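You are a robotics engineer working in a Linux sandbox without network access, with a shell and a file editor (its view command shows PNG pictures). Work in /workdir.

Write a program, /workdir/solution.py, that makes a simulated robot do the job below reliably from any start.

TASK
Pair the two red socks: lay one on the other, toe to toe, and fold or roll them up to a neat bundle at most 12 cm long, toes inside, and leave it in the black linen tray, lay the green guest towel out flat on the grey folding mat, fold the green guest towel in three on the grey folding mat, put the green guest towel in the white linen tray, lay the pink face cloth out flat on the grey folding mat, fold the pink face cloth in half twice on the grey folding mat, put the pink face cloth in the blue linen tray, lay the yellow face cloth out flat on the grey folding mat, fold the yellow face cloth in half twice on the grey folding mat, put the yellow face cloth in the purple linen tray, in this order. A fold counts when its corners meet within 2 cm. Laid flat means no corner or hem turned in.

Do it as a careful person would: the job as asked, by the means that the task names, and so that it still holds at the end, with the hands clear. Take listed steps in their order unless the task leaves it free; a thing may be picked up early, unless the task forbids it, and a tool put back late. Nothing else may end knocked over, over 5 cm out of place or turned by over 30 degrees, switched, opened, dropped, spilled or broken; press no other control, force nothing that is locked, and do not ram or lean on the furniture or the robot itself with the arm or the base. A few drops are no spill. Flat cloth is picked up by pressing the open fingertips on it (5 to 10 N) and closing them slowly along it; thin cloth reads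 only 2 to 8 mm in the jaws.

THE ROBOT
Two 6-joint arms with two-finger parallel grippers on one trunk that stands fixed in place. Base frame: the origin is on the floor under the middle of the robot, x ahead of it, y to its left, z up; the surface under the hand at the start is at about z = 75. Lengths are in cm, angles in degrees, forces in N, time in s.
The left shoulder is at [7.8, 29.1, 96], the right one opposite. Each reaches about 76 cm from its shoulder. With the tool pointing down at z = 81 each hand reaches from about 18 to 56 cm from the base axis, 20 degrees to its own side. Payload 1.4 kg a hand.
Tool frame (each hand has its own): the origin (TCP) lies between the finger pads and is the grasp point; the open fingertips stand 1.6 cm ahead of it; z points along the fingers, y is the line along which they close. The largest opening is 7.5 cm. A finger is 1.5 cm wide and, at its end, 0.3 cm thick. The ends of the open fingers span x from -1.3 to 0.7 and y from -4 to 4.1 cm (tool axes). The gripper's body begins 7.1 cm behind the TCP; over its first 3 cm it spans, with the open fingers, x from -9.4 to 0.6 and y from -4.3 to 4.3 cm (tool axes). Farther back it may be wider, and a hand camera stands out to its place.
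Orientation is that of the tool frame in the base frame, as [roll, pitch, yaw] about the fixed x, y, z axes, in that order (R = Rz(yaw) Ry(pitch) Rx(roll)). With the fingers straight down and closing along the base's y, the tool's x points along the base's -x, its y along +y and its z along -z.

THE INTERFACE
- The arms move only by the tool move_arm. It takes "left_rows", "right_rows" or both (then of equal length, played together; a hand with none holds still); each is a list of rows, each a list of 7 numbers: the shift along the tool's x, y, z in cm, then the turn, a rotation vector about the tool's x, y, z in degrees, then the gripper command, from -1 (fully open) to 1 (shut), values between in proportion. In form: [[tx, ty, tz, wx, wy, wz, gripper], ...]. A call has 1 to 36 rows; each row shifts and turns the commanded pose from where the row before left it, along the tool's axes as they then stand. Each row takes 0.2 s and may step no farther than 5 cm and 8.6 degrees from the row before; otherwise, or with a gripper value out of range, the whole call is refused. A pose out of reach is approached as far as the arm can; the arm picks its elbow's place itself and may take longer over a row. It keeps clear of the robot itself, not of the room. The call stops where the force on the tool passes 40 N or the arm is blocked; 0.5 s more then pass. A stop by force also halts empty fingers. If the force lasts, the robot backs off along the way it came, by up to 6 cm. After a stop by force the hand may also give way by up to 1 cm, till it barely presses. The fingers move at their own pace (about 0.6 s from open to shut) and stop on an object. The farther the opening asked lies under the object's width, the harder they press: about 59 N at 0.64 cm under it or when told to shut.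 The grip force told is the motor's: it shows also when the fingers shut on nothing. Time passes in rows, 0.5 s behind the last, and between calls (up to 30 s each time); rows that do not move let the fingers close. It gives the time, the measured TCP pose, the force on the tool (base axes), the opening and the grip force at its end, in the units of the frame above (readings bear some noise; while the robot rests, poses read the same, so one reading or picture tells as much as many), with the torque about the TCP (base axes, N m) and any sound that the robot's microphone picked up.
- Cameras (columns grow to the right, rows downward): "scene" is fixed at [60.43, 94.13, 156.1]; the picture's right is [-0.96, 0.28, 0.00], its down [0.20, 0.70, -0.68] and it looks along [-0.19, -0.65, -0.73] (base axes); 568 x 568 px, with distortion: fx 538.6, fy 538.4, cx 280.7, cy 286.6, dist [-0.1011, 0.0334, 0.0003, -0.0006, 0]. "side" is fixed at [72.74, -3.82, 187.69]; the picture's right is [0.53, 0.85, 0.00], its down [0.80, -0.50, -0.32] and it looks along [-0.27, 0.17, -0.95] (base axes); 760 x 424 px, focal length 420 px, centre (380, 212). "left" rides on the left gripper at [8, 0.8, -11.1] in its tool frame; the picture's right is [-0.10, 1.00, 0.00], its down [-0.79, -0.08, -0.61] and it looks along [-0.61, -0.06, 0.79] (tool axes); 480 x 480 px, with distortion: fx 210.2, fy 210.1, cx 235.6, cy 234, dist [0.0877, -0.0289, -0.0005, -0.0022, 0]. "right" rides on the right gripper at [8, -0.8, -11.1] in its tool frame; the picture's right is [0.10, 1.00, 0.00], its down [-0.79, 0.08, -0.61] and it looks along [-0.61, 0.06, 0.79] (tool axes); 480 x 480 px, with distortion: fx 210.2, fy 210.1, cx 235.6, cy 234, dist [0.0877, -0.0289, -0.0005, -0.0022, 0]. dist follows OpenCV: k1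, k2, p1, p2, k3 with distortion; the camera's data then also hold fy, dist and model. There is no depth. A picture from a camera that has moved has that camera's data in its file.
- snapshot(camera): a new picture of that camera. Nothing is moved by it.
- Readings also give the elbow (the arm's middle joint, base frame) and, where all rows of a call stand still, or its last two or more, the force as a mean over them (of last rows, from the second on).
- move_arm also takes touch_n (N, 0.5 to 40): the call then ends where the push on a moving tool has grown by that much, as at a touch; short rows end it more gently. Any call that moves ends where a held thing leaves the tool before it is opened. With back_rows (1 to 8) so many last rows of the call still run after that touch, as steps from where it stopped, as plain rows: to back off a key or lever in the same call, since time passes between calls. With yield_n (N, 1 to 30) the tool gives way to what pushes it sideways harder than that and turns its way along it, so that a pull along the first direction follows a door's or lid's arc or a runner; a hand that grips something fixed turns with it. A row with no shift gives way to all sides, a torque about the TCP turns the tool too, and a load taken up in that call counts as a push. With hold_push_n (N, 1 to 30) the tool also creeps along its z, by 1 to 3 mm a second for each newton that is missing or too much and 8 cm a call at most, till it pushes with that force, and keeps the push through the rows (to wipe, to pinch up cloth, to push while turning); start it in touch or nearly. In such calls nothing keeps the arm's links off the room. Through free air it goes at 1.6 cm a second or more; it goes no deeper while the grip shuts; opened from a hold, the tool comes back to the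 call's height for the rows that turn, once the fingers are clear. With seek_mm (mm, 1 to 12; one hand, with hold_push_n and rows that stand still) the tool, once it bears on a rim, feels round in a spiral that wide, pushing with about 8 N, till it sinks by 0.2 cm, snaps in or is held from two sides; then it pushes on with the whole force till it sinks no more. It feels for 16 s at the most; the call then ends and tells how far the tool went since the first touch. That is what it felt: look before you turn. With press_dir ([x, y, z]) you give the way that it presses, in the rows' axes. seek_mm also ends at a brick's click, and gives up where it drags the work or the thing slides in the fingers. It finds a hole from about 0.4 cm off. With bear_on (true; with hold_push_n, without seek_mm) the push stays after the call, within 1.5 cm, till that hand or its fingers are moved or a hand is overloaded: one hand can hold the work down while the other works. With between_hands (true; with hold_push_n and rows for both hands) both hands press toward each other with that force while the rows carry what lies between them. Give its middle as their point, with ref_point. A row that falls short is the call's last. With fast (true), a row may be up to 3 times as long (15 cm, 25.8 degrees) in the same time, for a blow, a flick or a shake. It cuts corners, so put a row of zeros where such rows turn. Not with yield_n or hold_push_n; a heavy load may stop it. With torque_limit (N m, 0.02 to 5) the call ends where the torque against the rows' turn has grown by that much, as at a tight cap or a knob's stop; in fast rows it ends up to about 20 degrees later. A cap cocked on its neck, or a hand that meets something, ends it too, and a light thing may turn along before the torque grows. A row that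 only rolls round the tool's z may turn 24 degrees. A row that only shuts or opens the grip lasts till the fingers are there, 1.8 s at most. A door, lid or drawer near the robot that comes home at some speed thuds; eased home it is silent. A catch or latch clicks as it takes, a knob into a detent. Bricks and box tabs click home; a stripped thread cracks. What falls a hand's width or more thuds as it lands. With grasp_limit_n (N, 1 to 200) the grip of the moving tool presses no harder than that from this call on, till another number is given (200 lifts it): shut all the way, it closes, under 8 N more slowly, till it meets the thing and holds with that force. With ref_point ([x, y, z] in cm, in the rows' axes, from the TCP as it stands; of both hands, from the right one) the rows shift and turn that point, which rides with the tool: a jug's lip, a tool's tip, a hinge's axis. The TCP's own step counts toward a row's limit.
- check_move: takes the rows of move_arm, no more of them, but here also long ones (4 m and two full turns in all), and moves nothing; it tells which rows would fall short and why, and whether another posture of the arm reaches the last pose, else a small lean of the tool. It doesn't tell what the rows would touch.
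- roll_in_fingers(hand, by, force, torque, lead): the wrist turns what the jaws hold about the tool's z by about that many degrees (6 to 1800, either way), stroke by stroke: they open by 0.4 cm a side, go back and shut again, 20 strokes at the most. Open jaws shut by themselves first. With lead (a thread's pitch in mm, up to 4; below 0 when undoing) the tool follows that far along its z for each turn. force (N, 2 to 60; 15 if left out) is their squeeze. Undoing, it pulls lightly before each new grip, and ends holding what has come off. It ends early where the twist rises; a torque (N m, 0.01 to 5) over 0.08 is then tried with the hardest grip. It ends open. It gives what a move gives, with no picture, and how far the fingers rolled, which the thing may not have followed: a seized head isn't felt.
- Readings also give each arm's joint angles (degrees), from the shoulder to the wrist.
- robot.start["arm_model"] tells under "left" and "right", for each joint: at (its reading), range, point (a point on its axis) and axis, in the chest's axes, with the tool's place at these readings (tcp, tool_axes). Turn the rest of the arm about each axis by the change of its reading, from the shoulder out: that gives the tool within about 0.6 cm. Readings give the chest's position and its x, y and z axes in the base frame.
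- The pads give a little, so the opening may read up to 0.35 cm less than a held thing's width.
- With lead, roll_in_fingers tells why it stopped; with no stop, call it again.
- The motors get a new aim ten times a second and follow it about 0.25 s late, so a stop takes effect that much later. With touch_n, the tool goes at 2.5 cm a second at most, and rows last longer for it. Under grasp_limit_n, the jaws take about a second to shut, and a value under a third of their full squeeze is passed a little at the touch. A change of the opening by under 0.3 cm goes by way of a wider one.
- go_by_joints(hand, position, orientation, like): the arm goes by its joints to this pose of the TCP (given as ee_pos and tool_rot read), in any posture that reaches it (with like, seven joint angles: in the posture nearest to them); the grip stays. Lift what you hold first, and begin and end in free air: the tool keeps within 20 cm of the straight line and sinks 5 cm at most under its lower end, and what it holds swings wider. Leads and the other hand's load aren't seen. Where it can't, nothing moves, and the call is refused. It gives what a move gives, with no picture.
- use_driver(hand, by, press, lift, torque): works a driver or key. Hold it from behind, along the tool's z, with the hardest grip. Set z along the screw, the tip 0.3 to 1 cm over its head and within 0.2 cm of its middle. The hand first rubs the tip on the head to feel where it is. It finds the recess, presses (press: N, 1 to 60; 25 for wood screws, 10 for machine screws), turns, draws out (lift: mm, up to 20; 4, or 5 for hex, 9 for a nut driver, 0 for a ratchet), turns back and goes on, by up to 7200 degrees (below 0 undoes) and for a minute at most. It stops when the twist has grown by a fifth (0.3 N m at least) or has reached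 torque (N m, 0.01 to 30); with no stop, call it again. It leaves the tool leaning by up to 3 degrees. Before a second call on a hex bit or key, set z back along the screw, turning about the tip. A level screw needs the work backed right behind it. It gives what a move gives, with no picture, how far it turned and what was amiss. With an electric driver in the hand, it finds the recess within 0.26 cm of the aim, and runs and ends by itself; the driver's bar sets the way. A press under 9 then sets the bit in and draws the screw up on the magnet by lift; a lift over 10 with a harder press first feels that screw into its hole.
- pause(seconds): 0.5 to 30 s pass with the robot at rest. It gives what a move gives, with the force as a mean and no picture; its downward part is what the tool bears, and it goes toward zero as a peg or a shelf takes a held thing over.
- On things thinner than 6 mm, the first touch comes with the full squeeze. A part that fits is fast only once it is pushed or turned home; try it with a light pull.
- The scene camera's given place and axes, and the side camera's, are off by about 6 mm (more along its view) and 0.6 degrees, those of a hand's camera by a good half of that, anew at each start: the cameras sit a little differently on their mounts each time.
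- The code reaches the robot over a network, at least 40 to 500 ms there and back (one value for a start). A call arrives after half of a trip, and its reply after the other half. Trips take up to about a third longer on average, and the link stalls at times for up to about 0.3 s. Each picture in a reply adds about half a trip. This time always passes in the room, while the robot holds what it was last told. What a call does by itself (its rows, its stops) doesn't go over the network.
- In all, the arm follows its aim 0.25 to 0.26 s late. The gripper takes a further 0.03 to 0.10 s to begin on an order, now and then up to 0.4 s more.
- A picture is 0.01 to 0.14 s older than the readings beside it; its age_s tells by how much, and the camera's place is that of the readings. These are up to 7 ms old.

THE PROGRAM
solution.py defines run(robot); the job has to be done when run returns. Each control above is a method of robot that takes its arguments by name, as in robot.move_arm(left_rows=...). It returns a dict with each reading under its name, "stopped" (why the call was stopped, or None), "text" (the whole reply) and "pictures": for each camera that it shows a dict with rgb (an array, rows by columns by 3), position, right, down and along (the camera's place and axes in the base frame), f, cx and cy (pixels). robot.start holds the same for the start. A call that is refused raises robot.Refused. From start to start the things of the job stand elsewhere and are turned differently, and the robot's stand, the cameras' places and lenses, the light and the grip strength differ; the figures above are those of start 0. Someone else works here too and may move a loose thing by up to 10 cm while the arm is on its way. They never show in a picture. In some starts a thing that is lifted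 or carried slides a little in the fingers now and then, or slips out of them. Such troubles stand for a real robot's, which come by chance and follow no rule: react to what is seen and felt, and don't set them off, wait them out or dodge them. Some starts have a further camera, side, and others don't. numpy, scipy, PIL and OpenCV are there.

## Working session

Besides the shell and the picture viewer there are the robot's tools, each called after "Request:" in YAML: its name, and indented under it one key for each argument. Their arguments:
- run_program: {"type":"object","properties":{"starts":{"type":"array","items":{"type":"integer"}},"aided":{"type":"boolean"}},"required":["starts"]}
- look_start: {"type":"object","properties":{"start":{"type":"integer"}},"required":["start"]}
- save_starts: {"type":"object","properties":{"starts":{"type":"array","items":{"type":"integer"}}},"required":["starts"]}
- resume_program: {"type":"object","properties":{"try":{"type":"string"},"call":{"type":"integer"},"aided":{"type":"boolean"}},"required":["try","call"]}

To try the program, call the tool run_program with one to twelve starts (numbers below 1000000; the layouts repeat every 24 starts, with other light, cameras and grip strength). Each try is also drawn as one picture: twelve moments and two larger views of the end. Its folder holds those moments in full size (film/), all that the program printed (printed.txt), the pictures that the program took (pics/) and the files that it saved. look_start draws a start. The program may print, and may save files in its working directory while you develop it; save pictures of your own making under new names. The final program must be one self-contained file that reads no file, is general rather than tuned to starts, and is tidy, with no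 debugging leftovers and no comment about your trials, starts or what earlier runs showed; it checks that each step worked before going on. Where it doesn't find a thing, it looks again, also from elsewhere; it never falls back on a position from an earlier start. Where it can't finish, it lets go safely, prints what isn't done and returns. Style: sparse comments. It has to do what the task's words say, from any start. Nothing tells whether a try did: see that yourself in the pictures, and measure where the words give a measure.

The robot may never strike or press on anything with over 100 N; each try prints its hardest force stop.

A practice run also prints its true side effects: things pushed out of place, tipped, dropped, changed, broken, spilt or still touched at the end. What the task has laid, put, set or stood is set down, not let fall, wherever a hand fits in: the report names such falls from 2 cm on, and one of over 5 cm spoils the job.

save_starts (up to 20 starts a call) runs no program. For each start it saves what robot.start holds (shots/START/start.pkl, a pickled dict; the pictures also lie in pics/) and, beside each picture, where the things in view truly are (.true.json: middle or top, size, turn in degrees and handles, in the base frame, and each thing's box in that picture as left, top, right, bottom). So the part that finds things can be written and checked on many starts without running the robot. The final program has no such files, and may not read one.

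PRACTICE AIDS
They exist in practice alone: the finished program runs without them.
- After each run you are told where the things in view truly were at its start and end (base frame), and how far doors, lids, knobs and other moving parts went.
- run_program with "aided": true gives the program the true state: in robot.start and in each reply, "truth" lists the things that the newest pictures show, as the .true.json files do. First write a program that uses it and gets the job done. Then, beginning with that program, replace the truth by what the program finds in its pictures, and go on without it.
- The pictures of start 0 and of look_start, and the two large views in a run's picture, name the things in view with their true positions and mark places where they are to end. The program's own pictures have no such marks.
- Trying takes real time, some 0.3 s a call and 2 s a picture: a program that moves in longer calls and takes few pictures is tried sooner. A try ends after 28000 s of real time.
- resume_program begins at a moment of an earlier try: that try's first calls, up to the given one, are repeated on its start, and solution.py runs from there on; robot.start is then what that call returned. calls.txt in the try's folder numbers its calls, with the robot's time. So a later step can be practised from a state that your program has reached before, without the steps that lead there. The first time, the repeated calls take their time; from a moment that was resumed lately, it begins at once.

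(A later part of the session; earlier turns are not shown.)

```bash
cd /workdir; cat src/h_fold.py
```

```text
# ---------------------------------------------------------------- folding and putting away

BITE = 2.6  # from the cloth's edge to the inner finger
LAYER = 0.55
SKEWS = (10, 30, 45, 60, 75)  # how far from square to the edge the fingers may close on a corner
TOWEL_FLAP = 12.3  # by how much the first fold should shorten the towel
HAUL_Z, HAUL_SLACK = 12.0, 4.9  # a towel hauled at this height trails by that much


def arcs(grips, height, arc, count=9):
    """For each grip the way over to where it ends, `height` above the mat."""
    paths = {}
    for h, g in grips.items():
        start = g.tip + at(g.spot.haul, 0)
        way = at(g.ends, MAT_Z + height) - start
        paths[h] = [(start + way * (1 - math.cos(t)) / 2 + UP * arc * norm(way) / 2 * math.sin(t), g.turned(t / math.pi))
                    for t in np.linspace(0, math.pi, count + 1)[1:]]
        if norm(g.spot.haul):
            lifts = [(g.tip + UP * 7 + at(unit(way) * 2.5, 0), 0), (start + UP * HAUL_Z + at(unit(way) * HAUL_SLACK, 0), 0),
                     (start + UP * 7.5 + at(unit(way) * 3.2, 0), 0.15)]
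            paths[h][:count // 3 - 1] = [(p, g.turned(t)) for p, t in lifts]
    return paths


def corner_facing(quad, way):
    return int((quad @ way).argmax())


class Folder(Spreader):
    """Folds linen and lays it into its tray."""

    def plan_over(self, spots):
        """Cost and grips for turning these spots over, with either hand at each."""
        plans = []
        for hands in (HANDS, HANDS[::-1]):
            cost, grips = self.plan_pinch(dict(zip(hands, spots)))
            plans.append((cost if cost >= BLOCKED else cost + self.route(arcs(grips, 1.2, 0.6, 3))[0], grips))
        return cheapest(plans)

    def plan_fold(self, quad, k, goals, layers=1, haul=0.0):
        """Cost, grips and outward heading for laying the corners of side k on their goals, after a haul toward that side."""
        (a, b, c, d), out, across = np.roll(quad, -k, 0), outward(quad)[k], unit(goals[1] - goals[0])
        best = (9 * BLOCKED, None)
        for skews in sorted(itertools.product(SKEWS, repeat=2), key=sum):
            if sum(skews) / 40 >= best[0]:
                break
            spots = []
            for s, corner, goal, mark, skew in zip((1, -1), (a, b), goals, (d, c), skews):
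                bite = BITE + 0.4 * self.misses(corner)
                spots.append(Spot(corner + bite * (s * unit(b - a) - out), heading(out) - s * skew, 6,
                                  bite / np.abs(toward(skew)).max() + 1.0, layers, 4.0 if layers == 1 else 18.0,
                                  goal + bite * (s * across - perp(across)) + haul * out, 2 * s * skew, True, mark, haul * out))
            cost, grips = self.plan_over(spots)
            best = cheapest([best, (cost + sum(skews) / 40, grips)])
        return (*best, out)

    def plan_narrow_fold(self, quad, way, crease):
        """The same for one hand and the short, double side that faces `way`; it is taken near its open corner."""
        k = side_facing(quad, way)
        (a, b, c, d), out = np.roll(quad, -k, 0), outward(quad)[k]
        corner, along, goal = min(((a, unit(b - a), d), (b, unit(a - b), c)), key=lambda end: end[0] @ crease)
        bite, inset = BITE + 0.1 + 0.4 * self.misses(corner), self.robot.vary("inset", 2.2, 3.2)
        spot = Spot(corner + inset * along - bite * out, heading(out), 6, bite + 1.0, 2, 18.0,
                    goal + (inset - self.robot.vary("wide", 0.7, 1.1)) * along + (bite - self.robot.vary("past", 0.4, 0.9)) * out,
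                    over=True, mark=goal, least=0.25)
        return (*self.plan_over([spot]), out)

    def drift(self, outline, grips):
        """How far the cloth under each hand's goal has been dragged, seen with the flap in the air."""
        cameras = list(grips) + ["scene"] * any(norm(g.spot.haul) > 0 for g in grips.values())
        views, shifts = [self.look(name, **({"own": False} if name in HANDS else {})) for name in cameras], {}
        for h, g in grips.items():
            close = Patch(views if len(views) > len(grips) else views[cameras.index(h):][:1], outline.patch.colour,
                          g.spot.mark + g.spot.haul, 6, outline.patch.z)
            close.origin = close.origin - g.spot.haul
            shift, off = outline.patch.shift_to(close, g.spot.mark, 3.5 + 1.5 * (norm(g.spot.haul) > 0))
            self.robot.say("drift", h, shift, off, close.seen.mean())  #DEV
            if off < 0.08 and close.at(rectangle(g.spot.mark, 0, (3, 3)), close.seen.astype(np.float32)).min() > 0.5:
                shifts[h] = shift
        self.robot.keep("drift", views); self.robot.drifted(outline, grips, shifts)  #DEV
        return {h: at(shifts.get(h, next(iter(shifts.values()), (0, 0))), 0) for h in grips}

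    def turn_over(self, outline, grips, height, arc):
        if not self.pinch(outline, grips):
            return False
        paths = arcs(grips, height, arc)
        if all(g.spot.mark is not None for g in grips.values()):
            self.carry({h: path[:-3] for h, path in paths.items()}, 2.5)
            paths = {h: [(p + shift, R) for p, R in paths[h][-3:]] for h, shift in self.drift(outline, grips).items()}
        self.carry(paths, 2.5)
        self.robot.say("over", *[x for h in grips for x in (self.tip(h) - paths[h][-1][0], self.force(h), self.gap(h))]); self.robot.ended(outline, grips)  #DEV
        self.robot.extra_look(grips)  #DEV
        self.let_go(grips, 3.0)
        self.stacked = [g.spot.mark + g.spot.haul for g in grips.values() if g.spot.mark is not None]
        return True

    def inspect(self, linen, around, size, layers, stage):
        """The piece's outline, if it is a neat rectangle of that size."""
        outline = self.survey(linen.colour, around, CLOTH_Z + 0.25 * (layers - 1))[0]
        quad = outline.quad()
        neat = outline.misfit(quad) < 1.2 + self.slack and off_square(quad, size) < 1.8 + self.slack
        neat = self.robot.note(stage, linen, outline, neat, size=size)  #DEV
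        if not neat:
            raise Upset(f"the {linen.name} lies askew")
        return outline

    def fold(self, linen, outline, plan, layers, sizes, stage):
        """Makes the fold that `plan` finds for the piece's corners. Returns the outline and the way the crease faces."""
        self.robot.fresh()  #DEV
        for _ in range(4):
            cost, grips, crease = plan(outline.quad())
            self.robot.planned(stage, linen, outline, cost, grips, crease)  #DEV
            if cost >= BLOCKED:
                break
            if self.turn_over(outline, grips, 0.75 + LAYER * layers[0], 0.55 + 0.05 * (len(grips) == 1)):
                middle = np.mean([g.ends for g in grips.values()], 0)
                hauled = outline.pts + next(iter(grips.values())).spot.haul
                return self.inspect(linen, hauled[(hauled - middle) @ crease < 11], sizes[1], layers[1], stage), crease
            outline = self.inspect(linen, outline.pts, sizes[0], layers[0], "again")
        raise Upset(f"can't get hold of the {linen.name}")

    def fold_in_four(self, linen, outline):
        """Returns the outline, its size and layers, and the ways that the sides face by which it may be lifted, with a cost."""
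        whole, half, quarter = (np.divide(linen.size, parts) for parts in ((1, 1), (1, 2), (2, 2)))
        side = toward(self.world.x[2] - 90)

        def first(quad):
            # set off toward the side that stays put, the top layer comes out even when it has gone round the second fold
            k = side_facing(quad, toward(self.world.x[2]))
            goals = np.roll(quad, -k, 0)[:1:-1] + self.robot.vary("tuck", 1.0, 1.3) * side + self.robot.vary("short", 0.3, 0.6) * outward(quad)[k]
            return self.plan_fold(quad, k, goals)

        def second(quad):
            plans = [self.plan_narrow_fold(quad, s * side, crease) for s in (-1, 1)]
            return plans[0] if plans[0][0] < BLOCKED else plans[1]

        outline, crease = self.fold(linen, outline, first, (1, 2), (whole, half), "half")
        self.robot.corner_looks(outline, [-crease + s * side for s in (1, -1)])  #DEV
        outline, spine = self.fold(linen, outline, second, (2, 4), (half, quarter), "quarter")
        self.robot.corner_looks(outline, [-crease - spine])  #DEV
        return outline, quarter, 4, ((spine, 0.0, True), (-spine, 5.0, False), (crease, 6.0, False))

    def fold_in_three(self, linen, outline):
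        whole, part, third = (np.multiply(linen.size, (share, 1)) for share in (1, 2 / 3, 1 / 3))
        inward = toward(self.world.x[2] - math.copysign(90, self.world.x[1]))

        def haul(quad, k, flap):
            """How far to draw the towel in for both hands to reach its outer end, with the crease still on the mat."""
            ends = (quad - self.on_mat(0, 0)) @ inward
            return min(max(np.abs(quad[:, 1]).max() - 17, 4.0), MAT_SIZE[1] / 2 - 2 - (ends.max() - flap))

        def first(quad):
            k = side_facing(quad, inward)
            a, b, c, d = np.roll(quad, -k, 0)
            goals = np.array([d, c]) + outward(quad)[k] * (third[0] + self.robot.vary("short", 1.7, 2.2))
            return self.plan_fold(quad, k, goals, 1, haul(quad, k, third[0] - 0.4))

        def second(quad):
            plans = []
            for layers, way in ((1, -crease), (2, crease)):
                k = side_facing(quad, way)
                a, b, c, d = np.roll(quad, -k, 0)
                # the longer the first flap, the farther out the second crease, so that it doesn't catch the flap's end
                short = np.clip(3 * (whole[0] - vec(norm(a - d), norm(b - c)) - TOWEL_FLAP), 0, 1.1) * (layers == 1)
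                goals = np.array([d, c]) + outward(quad)[k] * (self.robot.vary("short", 0.0, 0.4) + short[:, None])
                plans.append(self.plan_fold(quad, k, goals, layers, haul(quad, k, third[0]) * (layers - 1)))
                if plans[-1][0] < BLOCKED:
                    break
            return plans[-1]

        outline, crease = self.fold(linen, outline, first, (1, 2), (whole, part), "part")
        outline, spine = self.fold(linen, outline, second, (2, 3), (part, third), "third")
        self.robot.corner_looks(outline, [-spine + s * perp(spine) for s in (1, -1)])  #DEV
        return outline, third, 3, ((-toward(self.world.x[2]), 0.0, False), (toward(self.world.x[2]), 4.0, False), (spine, 9.0, True))

    def plan_stow(self, quad, handles, layers, tray):
        """Cost, grips, the heading along which to lay the piece into the tray, and how much of it hangs."""
        plans, k = [], sides(quad).argmax()
        lie = heading(quad[(k + 1) % 4] - quad[k] + quad[(k + 2) % 4] - quad[(k + 3) % 4])
        for (facing, penalty, closed), side in itertools.product(handles, range(0, 4, 1 + (tray.size[0] > tray.size[1]))):
            k = side_facing(quad, facing)
            edge, out = np.roll(quad, -k, 0)[:2].mean(0), outward(quad)[k]
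            shortest, bite = wrap(tray.yaw + 90 * side - lie), self.robot.vary("sbite", 3.8, 4.8) + 0.4 * self.misses(edge)
            for h, turn in itertools.product(HANDS, (shortest, shortest - math.copysign(360, shortest))):
                spot = Spot(edge - bite * out, heading(out), 8, bite + 1.0, layers, self.robot.vary("sdip", 13.0, 20.0), turn=turn, lean=(0, 15), least=0.25)
                if closed:
                    spot = Spot(spot.point, spot.out, 8, 4.6, layers, 40.0, turn=turn, lean=(0, 20), push=4.0, slide=bite - 1.3)
                way = heading(out) + turn
                spot.ends = tray.centre + rot([0, 0, turn])[:2, :2] @ (spot.point - quad.mean(0)) + self.robot.vary("ahead", 0.3) * toward(way)
                if abs(turn) < 230 and norm(spot.ends - arm_base(h)) < 70 and all(penalty < plan[0] for plan in plans):
                    cost, grips = self.plan_pinch({h: spot})
                    R, hang = grips[h].spun(1, min(spot.dip, self.robot.vary("hdip", 26.0, 36.0))), ((spot.point - quad) @ out).max()
                    stops = (at(spot.ends - toward(way) * hang, MAT_Z + hang + 2), at(spot.ends, MAT_Z + 1.5))
                    cost += sum(self.route({h: [(p, R)]}, True)[0] for p in stops)
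                    plans.append((cost + penalty + abs(turn) / 180, grips, way, hang))
        return cheapest(plans + [(99.0, None, 0.0, 0.0)])

    def moved_tray(self, hand, tray):
        """How far the tray has been turned, if it was moved, judged from the hand that hovers over it and the fixed camera."""
        centre, yaw = tray.centre, tray.yaw
        views = [self.look(hand), self.look("scene")]
        seen = tray.update(views)
        self.robot.keep("recheck", views); self.robot.say("recheck", seen, tray.centre - centre, self.robot.tray_error(tray))  #DEV
        if not seen or norm(tray.centre - centre) < 2.5:
            tray.centre, tray.yaw = centre, yaw
        return wrap(tray.yaw - yaw, 90)

    def lay_in(self, grips, tray, way, hang, layers):
        """Peels the piece off the mat, carries it hanging and lays it into the tray, trailing."""
        (h, grip), = grips.items()
        back, top = at(toward(grip.out + 180), 0), MAT_Z + hang + 5.5
        run, ends, high = hang + self.robot.vary("run", 4.0, 5.5), grip.ends - tray.centre, min(top + 4, max(top, 100))
        up = [grip.tip + (0.7 * back + UP) * hang * t for t in (0.3, 0.6, 0.9)]
        over = spaced([up[-1], at(up[-1], high), at(grip.ends - toward(way) * run, high)])
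        shares = np.r_[[0] * len(up), np.linspace(0, 1, len(over))]
        if self.robot.P.get("peek") and self.robot.plan:  #DEV
            self.carry({h: [(p, grip.axes) for p in up[:2]]}, 3.5); self.robot.peek(h, grip); up, shares = up[2:], shares[2:]  #DEV
        hanging = min(grip.spot.dip, self.robot.vary("hdip", 26.0, 36.0))
        dips = np.r_[np.linspace(grip.spot.dip, hanging, len(up) + 1)[1:], [hanging] * len(over)]
        self.carry({h: [(p, grip.spun(t, dip)) for p, t, dip in zip(up + over, shares, dips)]}, 3.5, True)
        turn = self.moved_tray(h, tray)
        self.robot.track("hang", h)  #DEV
        end = at(tray.centre, MAT_Z + 0.6 + 0.25 * layers) + rot(UP * turn) @ at(ends, 0)
        start = at(end[:2] - toward(way + turn) * run, top)
        self.carry({h: [(p, rot(UP * turn) @ grip.spun(1, hanging)) for p in np.linspace(start, end, 6)]}, 2.0, True)
        self.robot.say("in", self.tip(h) - end, self.force(h), self.gap(h)); self.robot.track("laid", h); self.robot.extra_look(grips)  #DEV
        self.let_go(grips, self.robot.vary("open", 2.0, 3.5))

    def stow(self, linen, outline, size, layers, handles):
        outline, handles = self.robot.rehearse(linen, outline, size, layers, handles)  #DEV
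        tray = self.find_tray(linen.tray)
        self.robot.fresh()  #DEV
        for _ in range(4):
            cost, grips, way, hang = self.plan_stow(outline.quad(), handles, layers, tray)
            self.robot.planned("stow", linen, outline, cost, grips, toward(way))  #DEV
            if cost >= 2 * BLOCKED:
                raise Failed(f"can't bring the {linen.name} to the {linen.tray} linen tray")
            self.robot.say("handle", *[x for g in grips.values() for x in (g.out, g.spot.dip, g.spot.turn)])  #DEV
            if self.pinch(outline, grips):
                self.stacked = []
                self.robot.track("shut", *grips); self.robot.extra_look(grips)  #DEV
                self.lay_in(grips, tray, way, hang, layers)
                outline = self.inspect(linen, tray.corners(), size, layers, "stowed")
                self.robot.track("stowed", *grips); self.robot.say("placed", (outline.centre - tray.centre) @ toward(way), (outline.centre - tray.centre) @ toward(way + 90), tray.beyond(outline.pts).max())  #DEV
                self.robot.corner_looks(outline, [toward(way + a) for a in (45, -45)] if layers == 3 else [self.robot.open_corner(outline)])  #DEV
                if tray.beyond(outline.pts).max() < 1.0 + self.slack:
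                    return
                break
            outline = self.inspect(linen, outline.pts, size, layers, "again")
        raise Upset(f"the {linen.name} isn't in its tray")

    def do_linen(self, linen):
        fold = self.fold_in_three if linen.size[0] > linen.size[1] else self.fold_in_four
        for attempt, self.slack in enumerate((0.0, 0.0, 0.0, 0.3, 0.6, 1.0)):
            try:
                return self.stow(linen, *fold(linen, self.lay_out(linen, attempt > 0)))
            except Upset as upset:
                self.robot.say("UPSET", upset)  #DEV
                self.stand_down()
        raise Failed(f"the {linen.name} won't fold neatly")
```

```bash
cd /workdir; cat src/f_hands.py src/g_cloth.py
```

```text
# ---------------------------------------------------------------- handling cloth

HOVER = 4.0
EMPTY_GAP = 0.09
FINGER_EDGES = np.array([(x, 0.3 + 0.31 * back, -back) for back in (0, 1.6, 3.2, 5.1, 7.1) for x in (0.7, -1.3 - 0.46 * back)])
BODY_EDGES = np.array(list(itertools.product((0.6, -4.4, -9.4), (-4.8, 4.8), (-8.7, -11.7))))
TRAY_SIZES = {"black": (16.0, 16.0), "white": (30.0, 17.2), "blue": (15.8, 15.8), "purple": (15.8, 15.8)}


def spaced(points, step=7.0):
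    """The polyline after its first point, with no leg longer than `step`."""
    return [p for a, b in zip(points, points[1:]) for p in np.linspace(a, b, math.ceil(norm(b - a) / step + 1e-6) + 1)[1:]]


def cheapest(plans):
    return min(plans, key=lambda plan: plan[0])


class Spot:
    """Where to pinch: one finger lands on `point`, on so many layers, the other `opening` farther toward the heading
    `out`, which may be missed by `give` degrees. The cloth there is to go to `ends`, turned by `turn`, and flipped if
    `over`. The outer finger dips by `dip` degrees, to get under the cloth's edge. `mark` is a corner to aim by, `haul`
    how far the whole piece is drawn along first, `least` the opening at which the fingers stop, and `lean` the
    hand's best lean with its leeway."""

    def __init__(self, point, out, give, opening, layers=1, dip=4.0, ends=None, turn=0.0, over=False, mark=None,
                 haul=(0, 0), least=0.0, lean=(0, 35), push=None, squeeze=9.0, slide=0.0):
        self.point, self.out, self.give, self.opening, self.layers, self.dip = point, out, give, opening, layers, dip
        self.ends, self.turn, self.over = point if ends is None else ends, turn, over
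        self.mark, self.haul, self.least, self.lean = mark, vec(*haul), least, lean
        self.push, self.squeeze, self.slide = push or 3.0 + layers, squeeze, slide
        self.gap, self.drop = opening / math.cos(math.radians(dip)), opening / 2 * math.tan(math.radians(dip))
        self.height = max(self.drop + 0.35 * (dip > 12), 0.45 * layers - 0.1 - self.drop)

    def spin(self, out):
        """How far a hand that closed along `out` has to turn."""
        return self.turn - (out - self.out) * (2 if self.over else 1)

    def choices(self, hand, crowding):
        """Fingertip places, axes, costs and closing headings."""
        off, side, lean = (a.ravel() for a in np.meshgrid(
            np.linspace(-self.give, self.give, 2 * math.ceil(self.give / 12) + 1), (90, -90),
            (0, 7, -7, 14, -14, 21, -21, 27, 32, 37, 41)))
        out = self.out + off
        yaw, ways = out + side, np.c_[np.cos(np.radians(out)), np.sin(np.radians(out))]
        tips, Rs = raised(self.point + ways * (self.slide or self.opening / 2), MAT_Z + self.height), tipped(-ways, self.dip) @ tool_frame(yaw, lean)
        edges = np.concatenate([(FINGER_EDGES + (0, self.gap / 2, 0)) * (1, s, 1) for s in (1, -1)] + [BODY_EDGES])
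        twist = wrap(yaw - heading(self.point - arm_base(hand)))
        later = twist + self.spin(out) + heading(self.point - arm_base(hand)) - heading(self.ends - arm_base(hand))
        cost = (0.5 * (off / max(self.give, 12)) ** 2 + ((lean - self.lean[0]) / self.lean[1]) ** 2 + (twist / 200) ** 2
                + (np.maximum(np.abs(later) - 95, 0) / 40) ** 2 + crowding(tips[:, None] + edges @ Rs.swapaxes(1, 2) + 0.25 * edges * UP))
        return tips, Rs, cost, out


class Grip:
    """How a hand takes hold of a spot."""

    def __init__(self, spot, tip, axes, out):
        self.spot, self.tip, self.axes, self.out = spot, tip, axes, out
        self.ends, self.yaw = spot.ends, heading(-perp(axes[:2, 1]))

    def turned(self, share):
        """Upright axes after that share of the turn that the spot asks for."""
        return tool_frame(self.yaw + share * self.spot.spin(self.out))

    def spun(self, share, dip=None):
        """The same for a hand that keeps its lean, and its dip if no other is given."""
        axes = self.axes if dip is None else tipped(toward(self.out), self.spot.dip - dip) @ self.axes
        return rot(UP * share * self.spot.spin(self.out)) @ axes


class Hands(Rig):
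    """Looks at cloth and trays, pinches cloth and lets it go."""

    def __init__(self, robot):
        super().__init__(robot)
        self.trays = {colour: Tray(colour, size) for colour, size in TRAY_SIZES.items()}
        self.looks, self.other_cloth, self.missed, self.doubts = {h: 0 for h in HANDS}, [], [], 0
        self.stacked = []  # where the cloth's corners were last laid on each other

    def on_mat(self, x, y):
        return self.world.x[:2] + toward(self.world.x[2]) * x + toward(self.world.x[2] + 90) * y

    def overhang(self, pts):
        rel = (pts - self.world.x[:2]) @ rot([0, 0, self.world.x[2]])[:2, :2]
        return (np.abs(rel) - np.array(MAT_SIZE) / 2).max(-1)

    def found_trays(self):
        return [tray for tray in self.trays.values() if tray.centre is not None]

    def tray_room(self, pts):
        return np.min([np.full(pts.shape[:-1], 99.0)] + [tray.beyond(pts) for tray in self.found_trays()], 0)

    def crowding(self, edges):
        """The cost of putting a hand down, for many sets of points on it."""
        low, room = edges[..., 2] < RIM_Z + 0.5, self.tray_room(edges[..., :2])
        cost = BLOCKED * ((low & (room < 0.6)).any(1) & (low & (room > -1.1)).any(1))
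        for patch in self.other_cloth:
            solid = cv2.dilate(cv2.erode(patch.value, np.ones((5, 5))), np.ones((9, 9)))
            cost = cost + 6.0 * (low & (patch.at(edges[..., :2], solid) > 0.3)).any(1)
        return cost

    # looking

    def get_bearings(self):
        """Finds the mat, which the cameras are set by, and the trays."""
        pictures = self.robot.start["pictures"]
        if self.world.find_mat([self.mask_arms(View("scene", pictures["scene"]))]) < 0.25:
            self.travel({})
            pictures = {name: self.robot.snapshot(camera=name)["pictures"][name] for name in ("scene",) + HANDS}
            if self.world.find_mat([self.mask_arms(View(*item)) for item in pictures.items()]) < 0.12:
                raise Failed("can't find the grey folding mat")
        views = [self.view_of(name, pictures[name], tips=name in HANDS) for name in ("scene",) + HANDS]
        for tray in self.trays.values():
            self.spot_tray(tray, views[:1])

    def viewpoint(self, pts, heights):
        """The hand and pose that show these places best."""
        yaw, lean, z = (a.ravel() for a in np.meshgrid(np.arange(-150, 151, 15.0), (0, 6, 12, 19, 27, 36), heights))
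        Rs, ahead = tool_frame(yaw, lean), np.c_[np.cos(np.radians(yaw)), np.sin(np.radians(yaw))]
        camera = Rs @ vec(8, 0, -11.1 - TIP)
        near, far = ((z - TIP + camera[:, 2] - MAT_Z) * np.tan(np.radians(lean + a)) for a in (-7, 28))
        across = ahead[:, ::-1] * [-1, 1]
        u, v = ahead @ pts.T, across @ pts.T
        place = (ahead * (u.max(1) + u.min(1) - near - far)[:, None] + across * (v.max(1) + v.min(1))[:, None]) / 2
        tips = np.c_[place - camera[:, :2], z - TIP]
        cost = 0.25 * np.maximum(np.ptp(u, axis=1) - (far - near), 0) + (lean / 20) ** 2 + np.abs(heights[0] - z) / 20
        options = []
        for h in HANDS:
            turn = np.degrees(np.arccos(np.clip(((Rs * self.aim(h)[1]).sum((1, 2)) - 1) / 2, -1, 1)))
            effort = turn / 300 + np.linalg.norm(tips - self.aim(h)[0], axis=1) / 120
            total, chosen = self.choose({h: (tips, Rs, cost + effort)})
            options.append((total, h, tip_pose(tips[chosen[h]], Rs[chosen[h]])))
        return min(options, key=lambda o: o[0])[1:]

    def view_over(self, pts, heights=(104, 101, 97)):
        hand, pose = self.viewpoint(pts, heights)
        self.travel({hand: pose})
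        self.looks[hand] += 1
        return self.look(hand, tips=self.looks[hand] < 3 and self.gap(hand) > 7.3)

    def sweep(self):
        """Ever more views of the table: the fixed camera's, then those of the hands from above."""
        views = [self.look("scene")]
        yield views
        for shift in ((0, 0), (26, 18), (26, -18), (0, -34), (0, 42), (30, 40)):
            views.append(self.view_over(rectangle(self.on_mat(*shift), 0, (26, 36))))
            yield views

    def spot_tray(self, tray, views):
        score, *place = tray.locate(views, self.on_mat(12, 25), 42)
        if score > 0.2:
            tray.centre, tray.yaw = place
        return score > 0.2

    def find_tray(self, colour):
        tray, views = self.trays[colour], self.sweep()
        while True:
            for _ in range(2 * (tray.centre is not None)):
                before, view = tray.centre, self.view_over(tray.corners(3))
                seen = tray.update([view])
                self.robot.keep("tray", [view]); self.robot.say("tray", colour, seen, tray.centre, tray.yaw, self.robot.tray_error(tray))  #DEV
                if not seen:
                    break
                if norm(tray.centre - before) < 5:
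                    return tray
            if not any(self.spot_tray(tray, more) for more in views):
                raise Failed(f"can't find the {colour} linen tray")

    def search(self, colour):
        """Pieces of that colour anywhere on the table."""
        middle = self.on_mat(8, 8)
        for views in self.sweep():
            found = [o for o in Patch(views, colour, middle, 58, CLOTH_Z + 1, 0.5).outlines(20)
                     if 12 < o.centre[0] < 82 and o.centre[1] < middle[1] + 52]
            if found:
                return found
        raise Failed(f"can't find anything {colour}")

    def survey(self, colour, around=None, z=CLOTH_Z):
        """Whole outlines of the pieces of that colour, looked for first around the given places."""
        for attempt in range(3):
            if around is None or attempt:
                found = self.search(colour)
                around = np.concatenate([o.pts for o in found if o.area > 0.3 * found[0].area])
            views, centre, focus = [], (around.max(0) + around.min(0)) / 2, around
            for _ in range(3):
                views.append(self.view_over(focus))
                found = Patch(views, colour, centre, 40, z).outlines()
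                found = [o for o in found if o.area > 0.25 * found[0].area and o.distance(around).min() < 20]
                hidden = [o.hidden for o in found if len(o.hidden) > 3]
                if not hidden:
                    break
                focus = np.concatenate([h + d for h in hidden for d in rectangle(vec(0, 0), 0, (10, 10))])
            if found:
                self.other_cloth = [Patch(views, c, centre, 40, CLOTH_Z, 0.5) for c in CLOTH_COLOURS if c != colour]
                for tray in self.found_trays():
                    if tray.beyond(found[0].pts).min() < 8:
                        tray.update(views, 0.4)
                self.robot.keep(colour, views, found)  #DEV
                return found
        raise Failed(f"can't get a look at anything {colour}")

    # pinching

    def misses(self, point):
        return sum(norm(point - p) < 4.5 for p in self.missed)

    def plan_pinch(self, spots):
        """The cost, and each hand's grip."""
        choices = {h: spot.choices(h, self.crowding) for h, spot in spots.items()}
        cost, chosen = self.choose({h: c[:3] for h, c in choices.items()}, rise=HOVER)
        return cost, {h: Grip(spots[h], choices[h][0][i], choices[h][1][i], choices[h][3][i]) for h, i in chosen.items()}

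    def reach_down(self, outline, grips, hover):
        """Sets the open fingers down after a close look at each spot. False if the cloth has moved or they are stopped."""
        if self.travel({h: tip_pose(g.tip + hover * UP, g.axes) for h, g in grips.items()}):
            self.missed += [g.spot.point for g in grips.values()]
            return False
        downs, patch = {}, outline.patch
        for h, g in grips.items():
            close = Patch([self.look(h, own=False)], patch.colour, g.tip[:2], 8, patch.z)
            shift, off = patch.shift_to(close, g.tip[:2])
            self.robot.keep("close", close.views); self.robot.say("close", h, shift, off, "yaw/lean", g.yaw, math.degrees(math.acos(min(1, -g.axes[2, 2]))))  #DEV
            if off > 0.15 or norm(shift) > 2.7:
                shift, self.doubts = 0 * shift, self.doubts + 1
                if self.doubts < 3:
                    return False
            self.command[h] = self.reading(h)
            downs[h] = [(*tip_pose(g.tip + at(shift, hover * t), g.axes), jaws(g.spot.gap)) for t in (0.75, 0.47, 0.2, 0)]
        self.doubts = 0
        if self.play(downs) or any(g.spot.dip > 12 and self.tip(h)[2] > g.tip[2] + 1.4 for h, g in grips.items()):
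            self.missed += [g.spot.point for g in grips.values()]
            self.let_go(grips)
            return False
        self.robot.say("down", *[x for h in grips for x in (self.tip(h), self.force(h))])  #DEV
        return True

    def bear_down(self, tracks, push, **options):
        """Plays tracks that press on the cloth, and notes where that has left the hands."""
        why = self.play(tracks, onward=2, hold_push_n=push, **options)
        for h in tracks:
            p = self.reading(h)[0]
            self.command[h] = at((p + self.command[h][0]) / 2, p[2] - 0.4), self.command[h][1]
        return why

    def nip(self, grips):
        """The outer finger sweeps the edge up against the inner one."""
        tracks, shares = {}, np.r_[0, 0, 0, np.linspace(0, 1, 6 + 3 * any(g.spot.dip > 12 for g in grips.values())), 1, 1, 1]
        for h, g in grips.items():
            (p, R), grip = self.aim(h), self.grip[h]
            sweep, fall = -toward(g.out) * (g.spot.dip != 0) * g.spot.opening / 2, max(g.spot.drop - 0.15 * g.spot.layers, 0.0)
            tracks[h] = [(p + at(sweep * a, -min(abs(g.spot.drop) * a, fall)), R, grip + (jaws(g.spot.least) - grip) * b)
                         for a, b in zip(shares[1:], shares)]
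        return self.bear_down(tracks, max(g.spot.push for g in grips.values()), grasp_limit_n=g.spot.squeeze)

    def scoop(self, grips):
        """The outer finger slides in under all layers, like a spatula, before the jaws close."""
        (h, g), = grips.items()
        (p, R), slide = self.aim(h), at(toward(g.out), 0) * g.spot.slide
        track = [(p - slide * t, R, self.grip[h]) for t in np.r_[0, 0, 0, np.linspace(0, 1, 7), 1]]
        why = self.bear_down({h: track}, g.spot.push, press_dir=[float(v) for v in -R[2]])
        self.robot.track("slid", h); self.robot.extra_look(grips)  #DEV
        closing = np.r_[np.linspace(self.grip[h], jaws(0.3), 6)[1:], [jaws(0.3)] * 3]
        return why or self.play({h: [(*self.aim(h), grip) for grip in closing]}, grasp_limit_n=g.spot.squeeze)

    def pinch(self, outline, grips, hover=HOVER):
        """Takes the grips. False, with open hands, if missed."""
        if not self.reach_down(outline, grips, hover):
            return False
        why = self.scoop(grips) if any(g.spot.slide for g in grips.values()) else self.nip(grips)
        for h, g in grips.items():
            g.tip = self.tip(h)
        self.robot.pinched(grips)  #DEV
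        if not why and self.holding(grips):
            self.missed = []
            return True
        self.missed += [g.spot.point for h, g in grips.items() if why or not self.holding([h])]
        self.let_go(grips)
        return False

    def holding(self, hands):
        return all(self.grip[h] > 0.85 and self.gap(h) > EMPTY_GAP and self.now[h + "_gripper_force"] > 2 for h in hands)

    def let_go(self, hands, opening=3.0, away=None, rise=5.0):
        """Opens the fingers, draws each hand `away` level with the cloth, and lifts it along its pads."""
        paths, grips = {}, {}
        for h in hands:
            (p, R), shift = self.aim(h), away[h] if away else vec(0, 0)
            back = rise * (UP - R[:, 1] * R[2, 1]) / (1 - R[2, 1] ** 2)
            paths[h] = [(p + TIP * R[:, 2] + at(shift * a, 0) + back * b, R) for a, b in ((0.5, 0), (1, 0.06), (1, 0.3), (1, 0.65), (1, 1))]
            grips[h] = min(self.grip[h], jaws(opening + self.gap(h) * (self.grip[h] > 0.85)))
        ways = self.route(paths)[1]
        self.play({h: [(*pose, grips[h]) for pose in [self.aim(h)] * 2 + ways[h]] for h in hands}, onward=2)

    def stand_down(self):
        """Sets down whatever is still held and takes the hands out of the way."""
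        for h in HANDS:
            if self.holding([h]):
                tip, place = self.tip(h), self.on_mat(0, 12 * SIDE[h])
                way = [tip, at(tip, max(tip[2], CRUISE_Z)), at(place, CRUISE_Z), at(place, MAT_Z + 3)]
                way = way if self.overhang(tip[:2]) > 0 else [tip, at(tip, MAT_Z + 3)]
                self.go(self.route({h: [(p, self.aim(h)[1]) for p in spaced(way)]})[1], 2.0, onward=4)
            if self.grip[h] > 0.85 or self.tip(h)[2] < CRUISE_Z - 5:
                self.let_go([h], 7.0)
        self.travel({})
# ---------------------------------------------------------------- laying out

CORNER_BITE = 3.0  # from a corner's tip to the inner finger


class Linen:
    def __init__(self, colour, kind, size, tray):
        self.colour, self.name, self.size, self.tray = colour, f"{colour} {kind}", size, tray
        self.diagonal = math.hypot(*size)


class Spreader(Hands):
    """Opens crumpled cloth and lays it flat on the mat."""

    def corner_spot(self, corner, give, **more):
        bite = CORNER_BITE + 0.8 * self.misses(corner.point)
        if any(norm(corner.point - p) < 4 for p in self.stacked) and not self.misses(corner.point):
            # with the outer finger clear of the mat only the top layer is swept up
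            more.update(layers=2, dip=-3.0, push=3.0)
        return Spot(corner.point - bite * toward(corner.out), corner.out, give, bite + 0.6, **more)

    def pair_spots(self, left, right):
        """Spots for two corners, with the turn that brings each to point outward when the cloth is laid."""
        spots, turn = {}, wrap(self.world.x[2] + 90 - heading(left.point - right.point))
        for h, c in zip(HANDS, (left, right)):
            out = wrap(SIDE[h] * (c.out + turn) - 90) + 90
            twist = SIDE[h] * ((125 if out > 60 else -55) - out)
            spots[h] = self.corner_spot(c, 40, ends=self.on_mat(0, 12 * SIDE[h]), turn=turn + twist)
        return spots

    def any_hold(self, outline, bound_for=None):
        """Grips for one hand wherever the piece can be reached."""
        inner = outline.cells[::max(1, len(outline.cells) // 40)]
        spots = [Spot(p, heading(p - outline.centre), 90, 4.5, 2, 0.0) for p in inner[outline.distance(inner) > 1.0]]
        hands = [h for h in HANDS if bound_for is None or norm(bound_for - arm_base(h)) < 62] or HANDS
        plans = [(*self.plan_pinch({h: s}), s.point) for s in spots for h in hands]
        cost, grips, _ = min(plans, key=lambda p: p[0] + 3 * self.misses(p[2]) - norm(p[2] - outline.centre) / 10,
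                             default=(BLOCKED, None, None))
        if cost >= BLOCKED:
            raise Failed(f"can't reach the {outline.patch.colour} cloth")
        return grips

    def next_hold(self, linen, outline, expected, spent, pairs):
        """The grips, for one hand or two, that promise to open the cloth most; `spent` places were just held together."""
        (long, short), options = linen.size, []
        rated = [(c, c.chance(expected) * 0.5 ** self.misses(c.point)) for c in outline.corners()]
        self.robot.oracle(linen, rated, expected)  #DEV
        for i, (a, chance) in enumerate(rated):
            worth = 0.12 * chance + 0.001 * norm(a.point - outline.centre) * 0.5 ** self.misses(a.point)
            options += [(worth, {h: self.corner_spot(a, 60)}) for h in HANDS]
            for b, its_chance in rated[:i * pairs]:
                d = norm(a.point - b.point)
                on_edge = outline.distance(np.linspace(a.point, b.point, 12)).max() < 2.5
                worth = 0.3 if d > long + 1.5 else 1.0 if d > long - 4 and on_edge else 0.45 if d > short + 1.5 else 0.35
                if long > short + 5 and d < short + 1.5:
                    worth = 0.05 if on_edge and d > short - 4 else 0.2
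                if all(any(norm(c.point - p) < 4 for p in spent) for c in (a, b)):
                    worth *= 0.3
                if d > 12:
                    options += [(worth * chance * its_chance, self.pair_spots(*pair)) for pair in ((a, b), (b, a))]
        best = (0.003, None)
        for worth, spots in sorted(options, key=lambda o: -o[0]):
            if worth <= best[0]:
                break
            cost, grips = self.plan_pinch(spots)
            if len(spots) == 2:
                a, b = (spots[h].point for h in HANDS)
                lane = min(norm(p - q) if (p - q) @ (q - base) > 0 else abs(cross(unit(q - base), p - q))
                           for p, q, base in ((a, b, arm_base("right")), (b, a, arm_base("left"))))
                cost += (wrap(heading(a - b) - 90) / 70) ** 2 + BLOCKED * (lane < 8.3)
            if cost < BLOCKED:
                best = max(best, (worth / (1 + 0.08 * cost + (cost / 5) ** 4), grips), key=lambda o: o[0])
        return best[1] or self.any_hold(outline)

    def drape(self, grips, length, lanes=(0, -3, 3), ways=range(0, 360, 15)):
        """Lets cloth hang from one hand and lays it on the mat, trailing. Returns where its two ends should be."""
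        (hand, grip), = grips.items()
        best = (1e9,)
        for way, share, x, y in itertools.product(ways, (1.0, 0.85, 0.7), lanes, (-8, -4, 0, 4, 8)):
            half = toward(way) * share * (length - 2) / 2
            ends = self.on_mat(x, y) + np.array([-half, half])
            own = np.linalg.norm(ends - arm_base(hand), axis=1)
            both = np.linalg.norm(ends[np.argsort(-ends[:, 1])] - [arm_base(h) for h in HANDS], axis=1)
            beyond = np.r_[self.overhang(ends) + 1, own - 55, 24 - own, both - 52, 23 - ends[:, 0], 2 * (5 - self.tray_room(ends))]
            cost = (np.maximum(beyond, 0).sum() + 14 * (1 - share) + 3 * toward(way)[0] ** 2 + abs(x - lanes[0]) / 3
                    + norm(ends[0] - grip.tip[:2]) / 40)
            best = min(best, (cost, way, ends), key=lambda o: o[0])
        _, way, (tail, head) = best
        facing = heading(head - arm_base(hand)) + wrap(way + 90 - heading(head - arm_base(hand)), 180)
        top = at(tail - 2 * toward(way), MAT_Z + length - 1)
        up = spaced([grip.tip, grip.tip + 5 * UP, at(grip.tip + 0.2 * (top - grip.tip), MAT_Z + 18), top])
        down = spaced([top, at(head - 2 * toward(way), MAT_Z + 2.5), at(head, MAT_Z + 1.2)])
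        twist = wrap(facing - heading(head - arm_base(hand))) - wrap(grip.yaw - heading(grip.tip[:2] - arm_base(hand)))
        frames = [tool_frame(heading(p[:2] - arm_base(hand)) + wrap(grip.yaw - heading(grip.tip[:2] - arm_base(hand))) + t * twist)
                  for p, t in zip(up, np.linspace(0, 1, len(up)))]
        self.carry({hand: list(zip(up + down, frames + [tool_frame(facing)] * len(down)))}, 4.5)
        self.let_go(grips)
        return [head + 2 * toward(way), tail]

    def berth(self, span, depth):
        """Where on the mat to set down the middle between two hands that hold the near edge."""
        room = max(0.0, (MAT_SIZE[1] - span) / 2 - 3.7)
        x, y = (5.6 if span > 30 else 5.0) - depth / 2, np.clip(-self.world.x[1], -room, room)
        while y > -room - 1.7 and self.tray_room(self.on_mat(x, y + span / 2)) < (5.3 if span > 30 else 14.5):
            y -= 0.25
        return at(self.on_mat(x, y), MAT_Z + 0.9)

    def abreast(self, grips, middles, spans, shares=1):
        """Paths for two hands, by the points between them, their distance and the share of the turn made."""
        angle = heading(grips["left"].tip - grips["right"].tip)
        turn, (spans, shares) = wrap(self.world.x[2] + 90 - angle), (np.broadcast_to(a, len(middles)) for a in (spans, shares))
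        return {h: [(m + at(toward(angle + t * turn), 0) * s * SIDE[h] / 2, grips[h].turned(t))
                    for m, s, t in zip(middles, spans, shares)] for h in HANDS}

    def hoist(self, grips, top, span):
        """Lifts cloth with both hands till it hangs across the robot's front."""
        start = (grips["left"].tip + grips["right"].tip) / 2
        up = spaced([start, start + 4 * UP, at(start + 0.3 * (top - start), MAT_Z + 16), top], 6)
        self.carry(self.abreast(grips, up, span, np.linspace(0, 1, len(up))), 4.0)

    def spread(self, grips, width, depth):
        """Lifts cloth by two corners, draws it taut and lays it down trailing. Returns where those corners lie."""
        span, behind = norm(grips["left"].tip - grips["right"].tip) - 1.0, at(toward(self.world.x[2]), 0)
        top = self.berth(max(span, width - 4), depth) + behind * (depth + 0.5) + UP * (depth - 0.5)
        self.hoist(grips, top, span)
        if self.holding(HANDS):
            self.carry(self.abreast(grips, [top] * 3, np.linspace(span, math.hypot(width, depth) - 2, 4)[1:]), 1.0, touch_n=5.0)
            span = norm(self.tip("left") - self.tip("right")) - 0.8
        self.robot.say("taut", span, self.gap("left"), self.gap("right"))  #DEV
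        span = min(span, MAT_SIZE[1] - 6.5)
        end = self.berth(max(span, width - 4), depth)
        self.carry(self.abreast(grips, [top] + spaced([top, end + 3 * behind + 1.5 * UP, end], 6), span))
        held = [self.tip(h)[:2] + toward(self.world.x[2] + 125 * SIDE[h]) * 2 for h in HANDS if self.holding([h])]
        self.let_go(HANDS, 2.4, {h: toward(self.world.x[2] + 145 * SIDE[h]) * self.robot.vary("comb", 2.6) for h in HANDS})
        return held

    def clear_mat(self):
        """Moves aside other linen that has strayed onto the mat. False if there is none."""
        for patch in self.other_cloth:
            for piece in patch.outlines(30):
                if (self.overhang(piece.cells) < 0.3).sum() * patch.cell ** 2 > 6:
                    piece = self.survey(patch.colour, piece.pts)[0]
                    place = min((self.on_mat(*p) for p in ((0, -34), (27, -20), (27, 6))), key=lambda p: norm(p - piece.centre))
                    grips = self.any_hold(piece, place)
                    self.robot.say("clear", patch.colour, piece.centre, place)  #DEV
                    if self.pinch(piece, grips):
                        (h, grip), = grips.items()
                        way = spaced([grip.tip, grip.tip + 24 * UP, at(place, MAT_Z + 24), at(place, MAT_Z + 5)])
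                        self.carry({h: [(p, grip.turned(0)) for p in way]})
                        self.let_go(grips)
                    return True
        return False

    def lies_flat(self, linen, outline, slack):
        quad = outline.quad()
        self.robot.note("flat", linen, outline)  #DEV
        return (outline.misfit(quad) < 0.98 + slack and off_square(quad, linen.size) < 1.5 + 2 * slack
                and self.overhang(quad).max() < 1.5)

    def lay_out(self, linen, afresh):
        """Brings the linen flat onto the mat, `afresh` even if it seems to lie so, and returns its outline."""
        expected, spent, two_handed, folded = self.stacked * afresh, [], 0, afresh
        around = self.world.mat(shrink=3) if afresh else None
        for turn in range(50):
            outline = self.survey(linen.colour, around)[0]
            around = outline.pts
            if turn % 4 < 2 and self.overhang(outline.centre) < 0 and self.clear_mat():
                continue
            if not afresh and self.lies_flat(linen, outline, np.interp(turn, (6, 24), (0, 0.5))):
                return outline
            self.robot.fresh()  #DEV
            self.stacked = expected if afresh or folded and outline.area < 0.62 * np.prod(linen.size) else []
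            pairs = two_handed < 4 + 4 * (outline.area > 0.88 * np.prod(linen.size)) and not (afresh and outline.length() < 21)
            grips = self.next_hold(linen, outline, expected, spent, pairs)
            self.robot.say("hold", *[x for h, g in grips.items() for x in (h, g.spot.point, g.out, g.spot.turn)])  #DEV
            if self.pinch(outline, grips):
                two_handed, afresh, around = (two_handed + 1) * (len(grips) == 2), False, self.world.mat(shrink=3)
                expected = self.spread(grips, *linen.size) if two_handed else self.drape(grips, linen.diagonal)
                spent = expected if two_handed else []
                if self.stacked and not two_handed:
                    expected = expected[:1]
        raise Failed(f"the {linen.name} won't lie flat")
```

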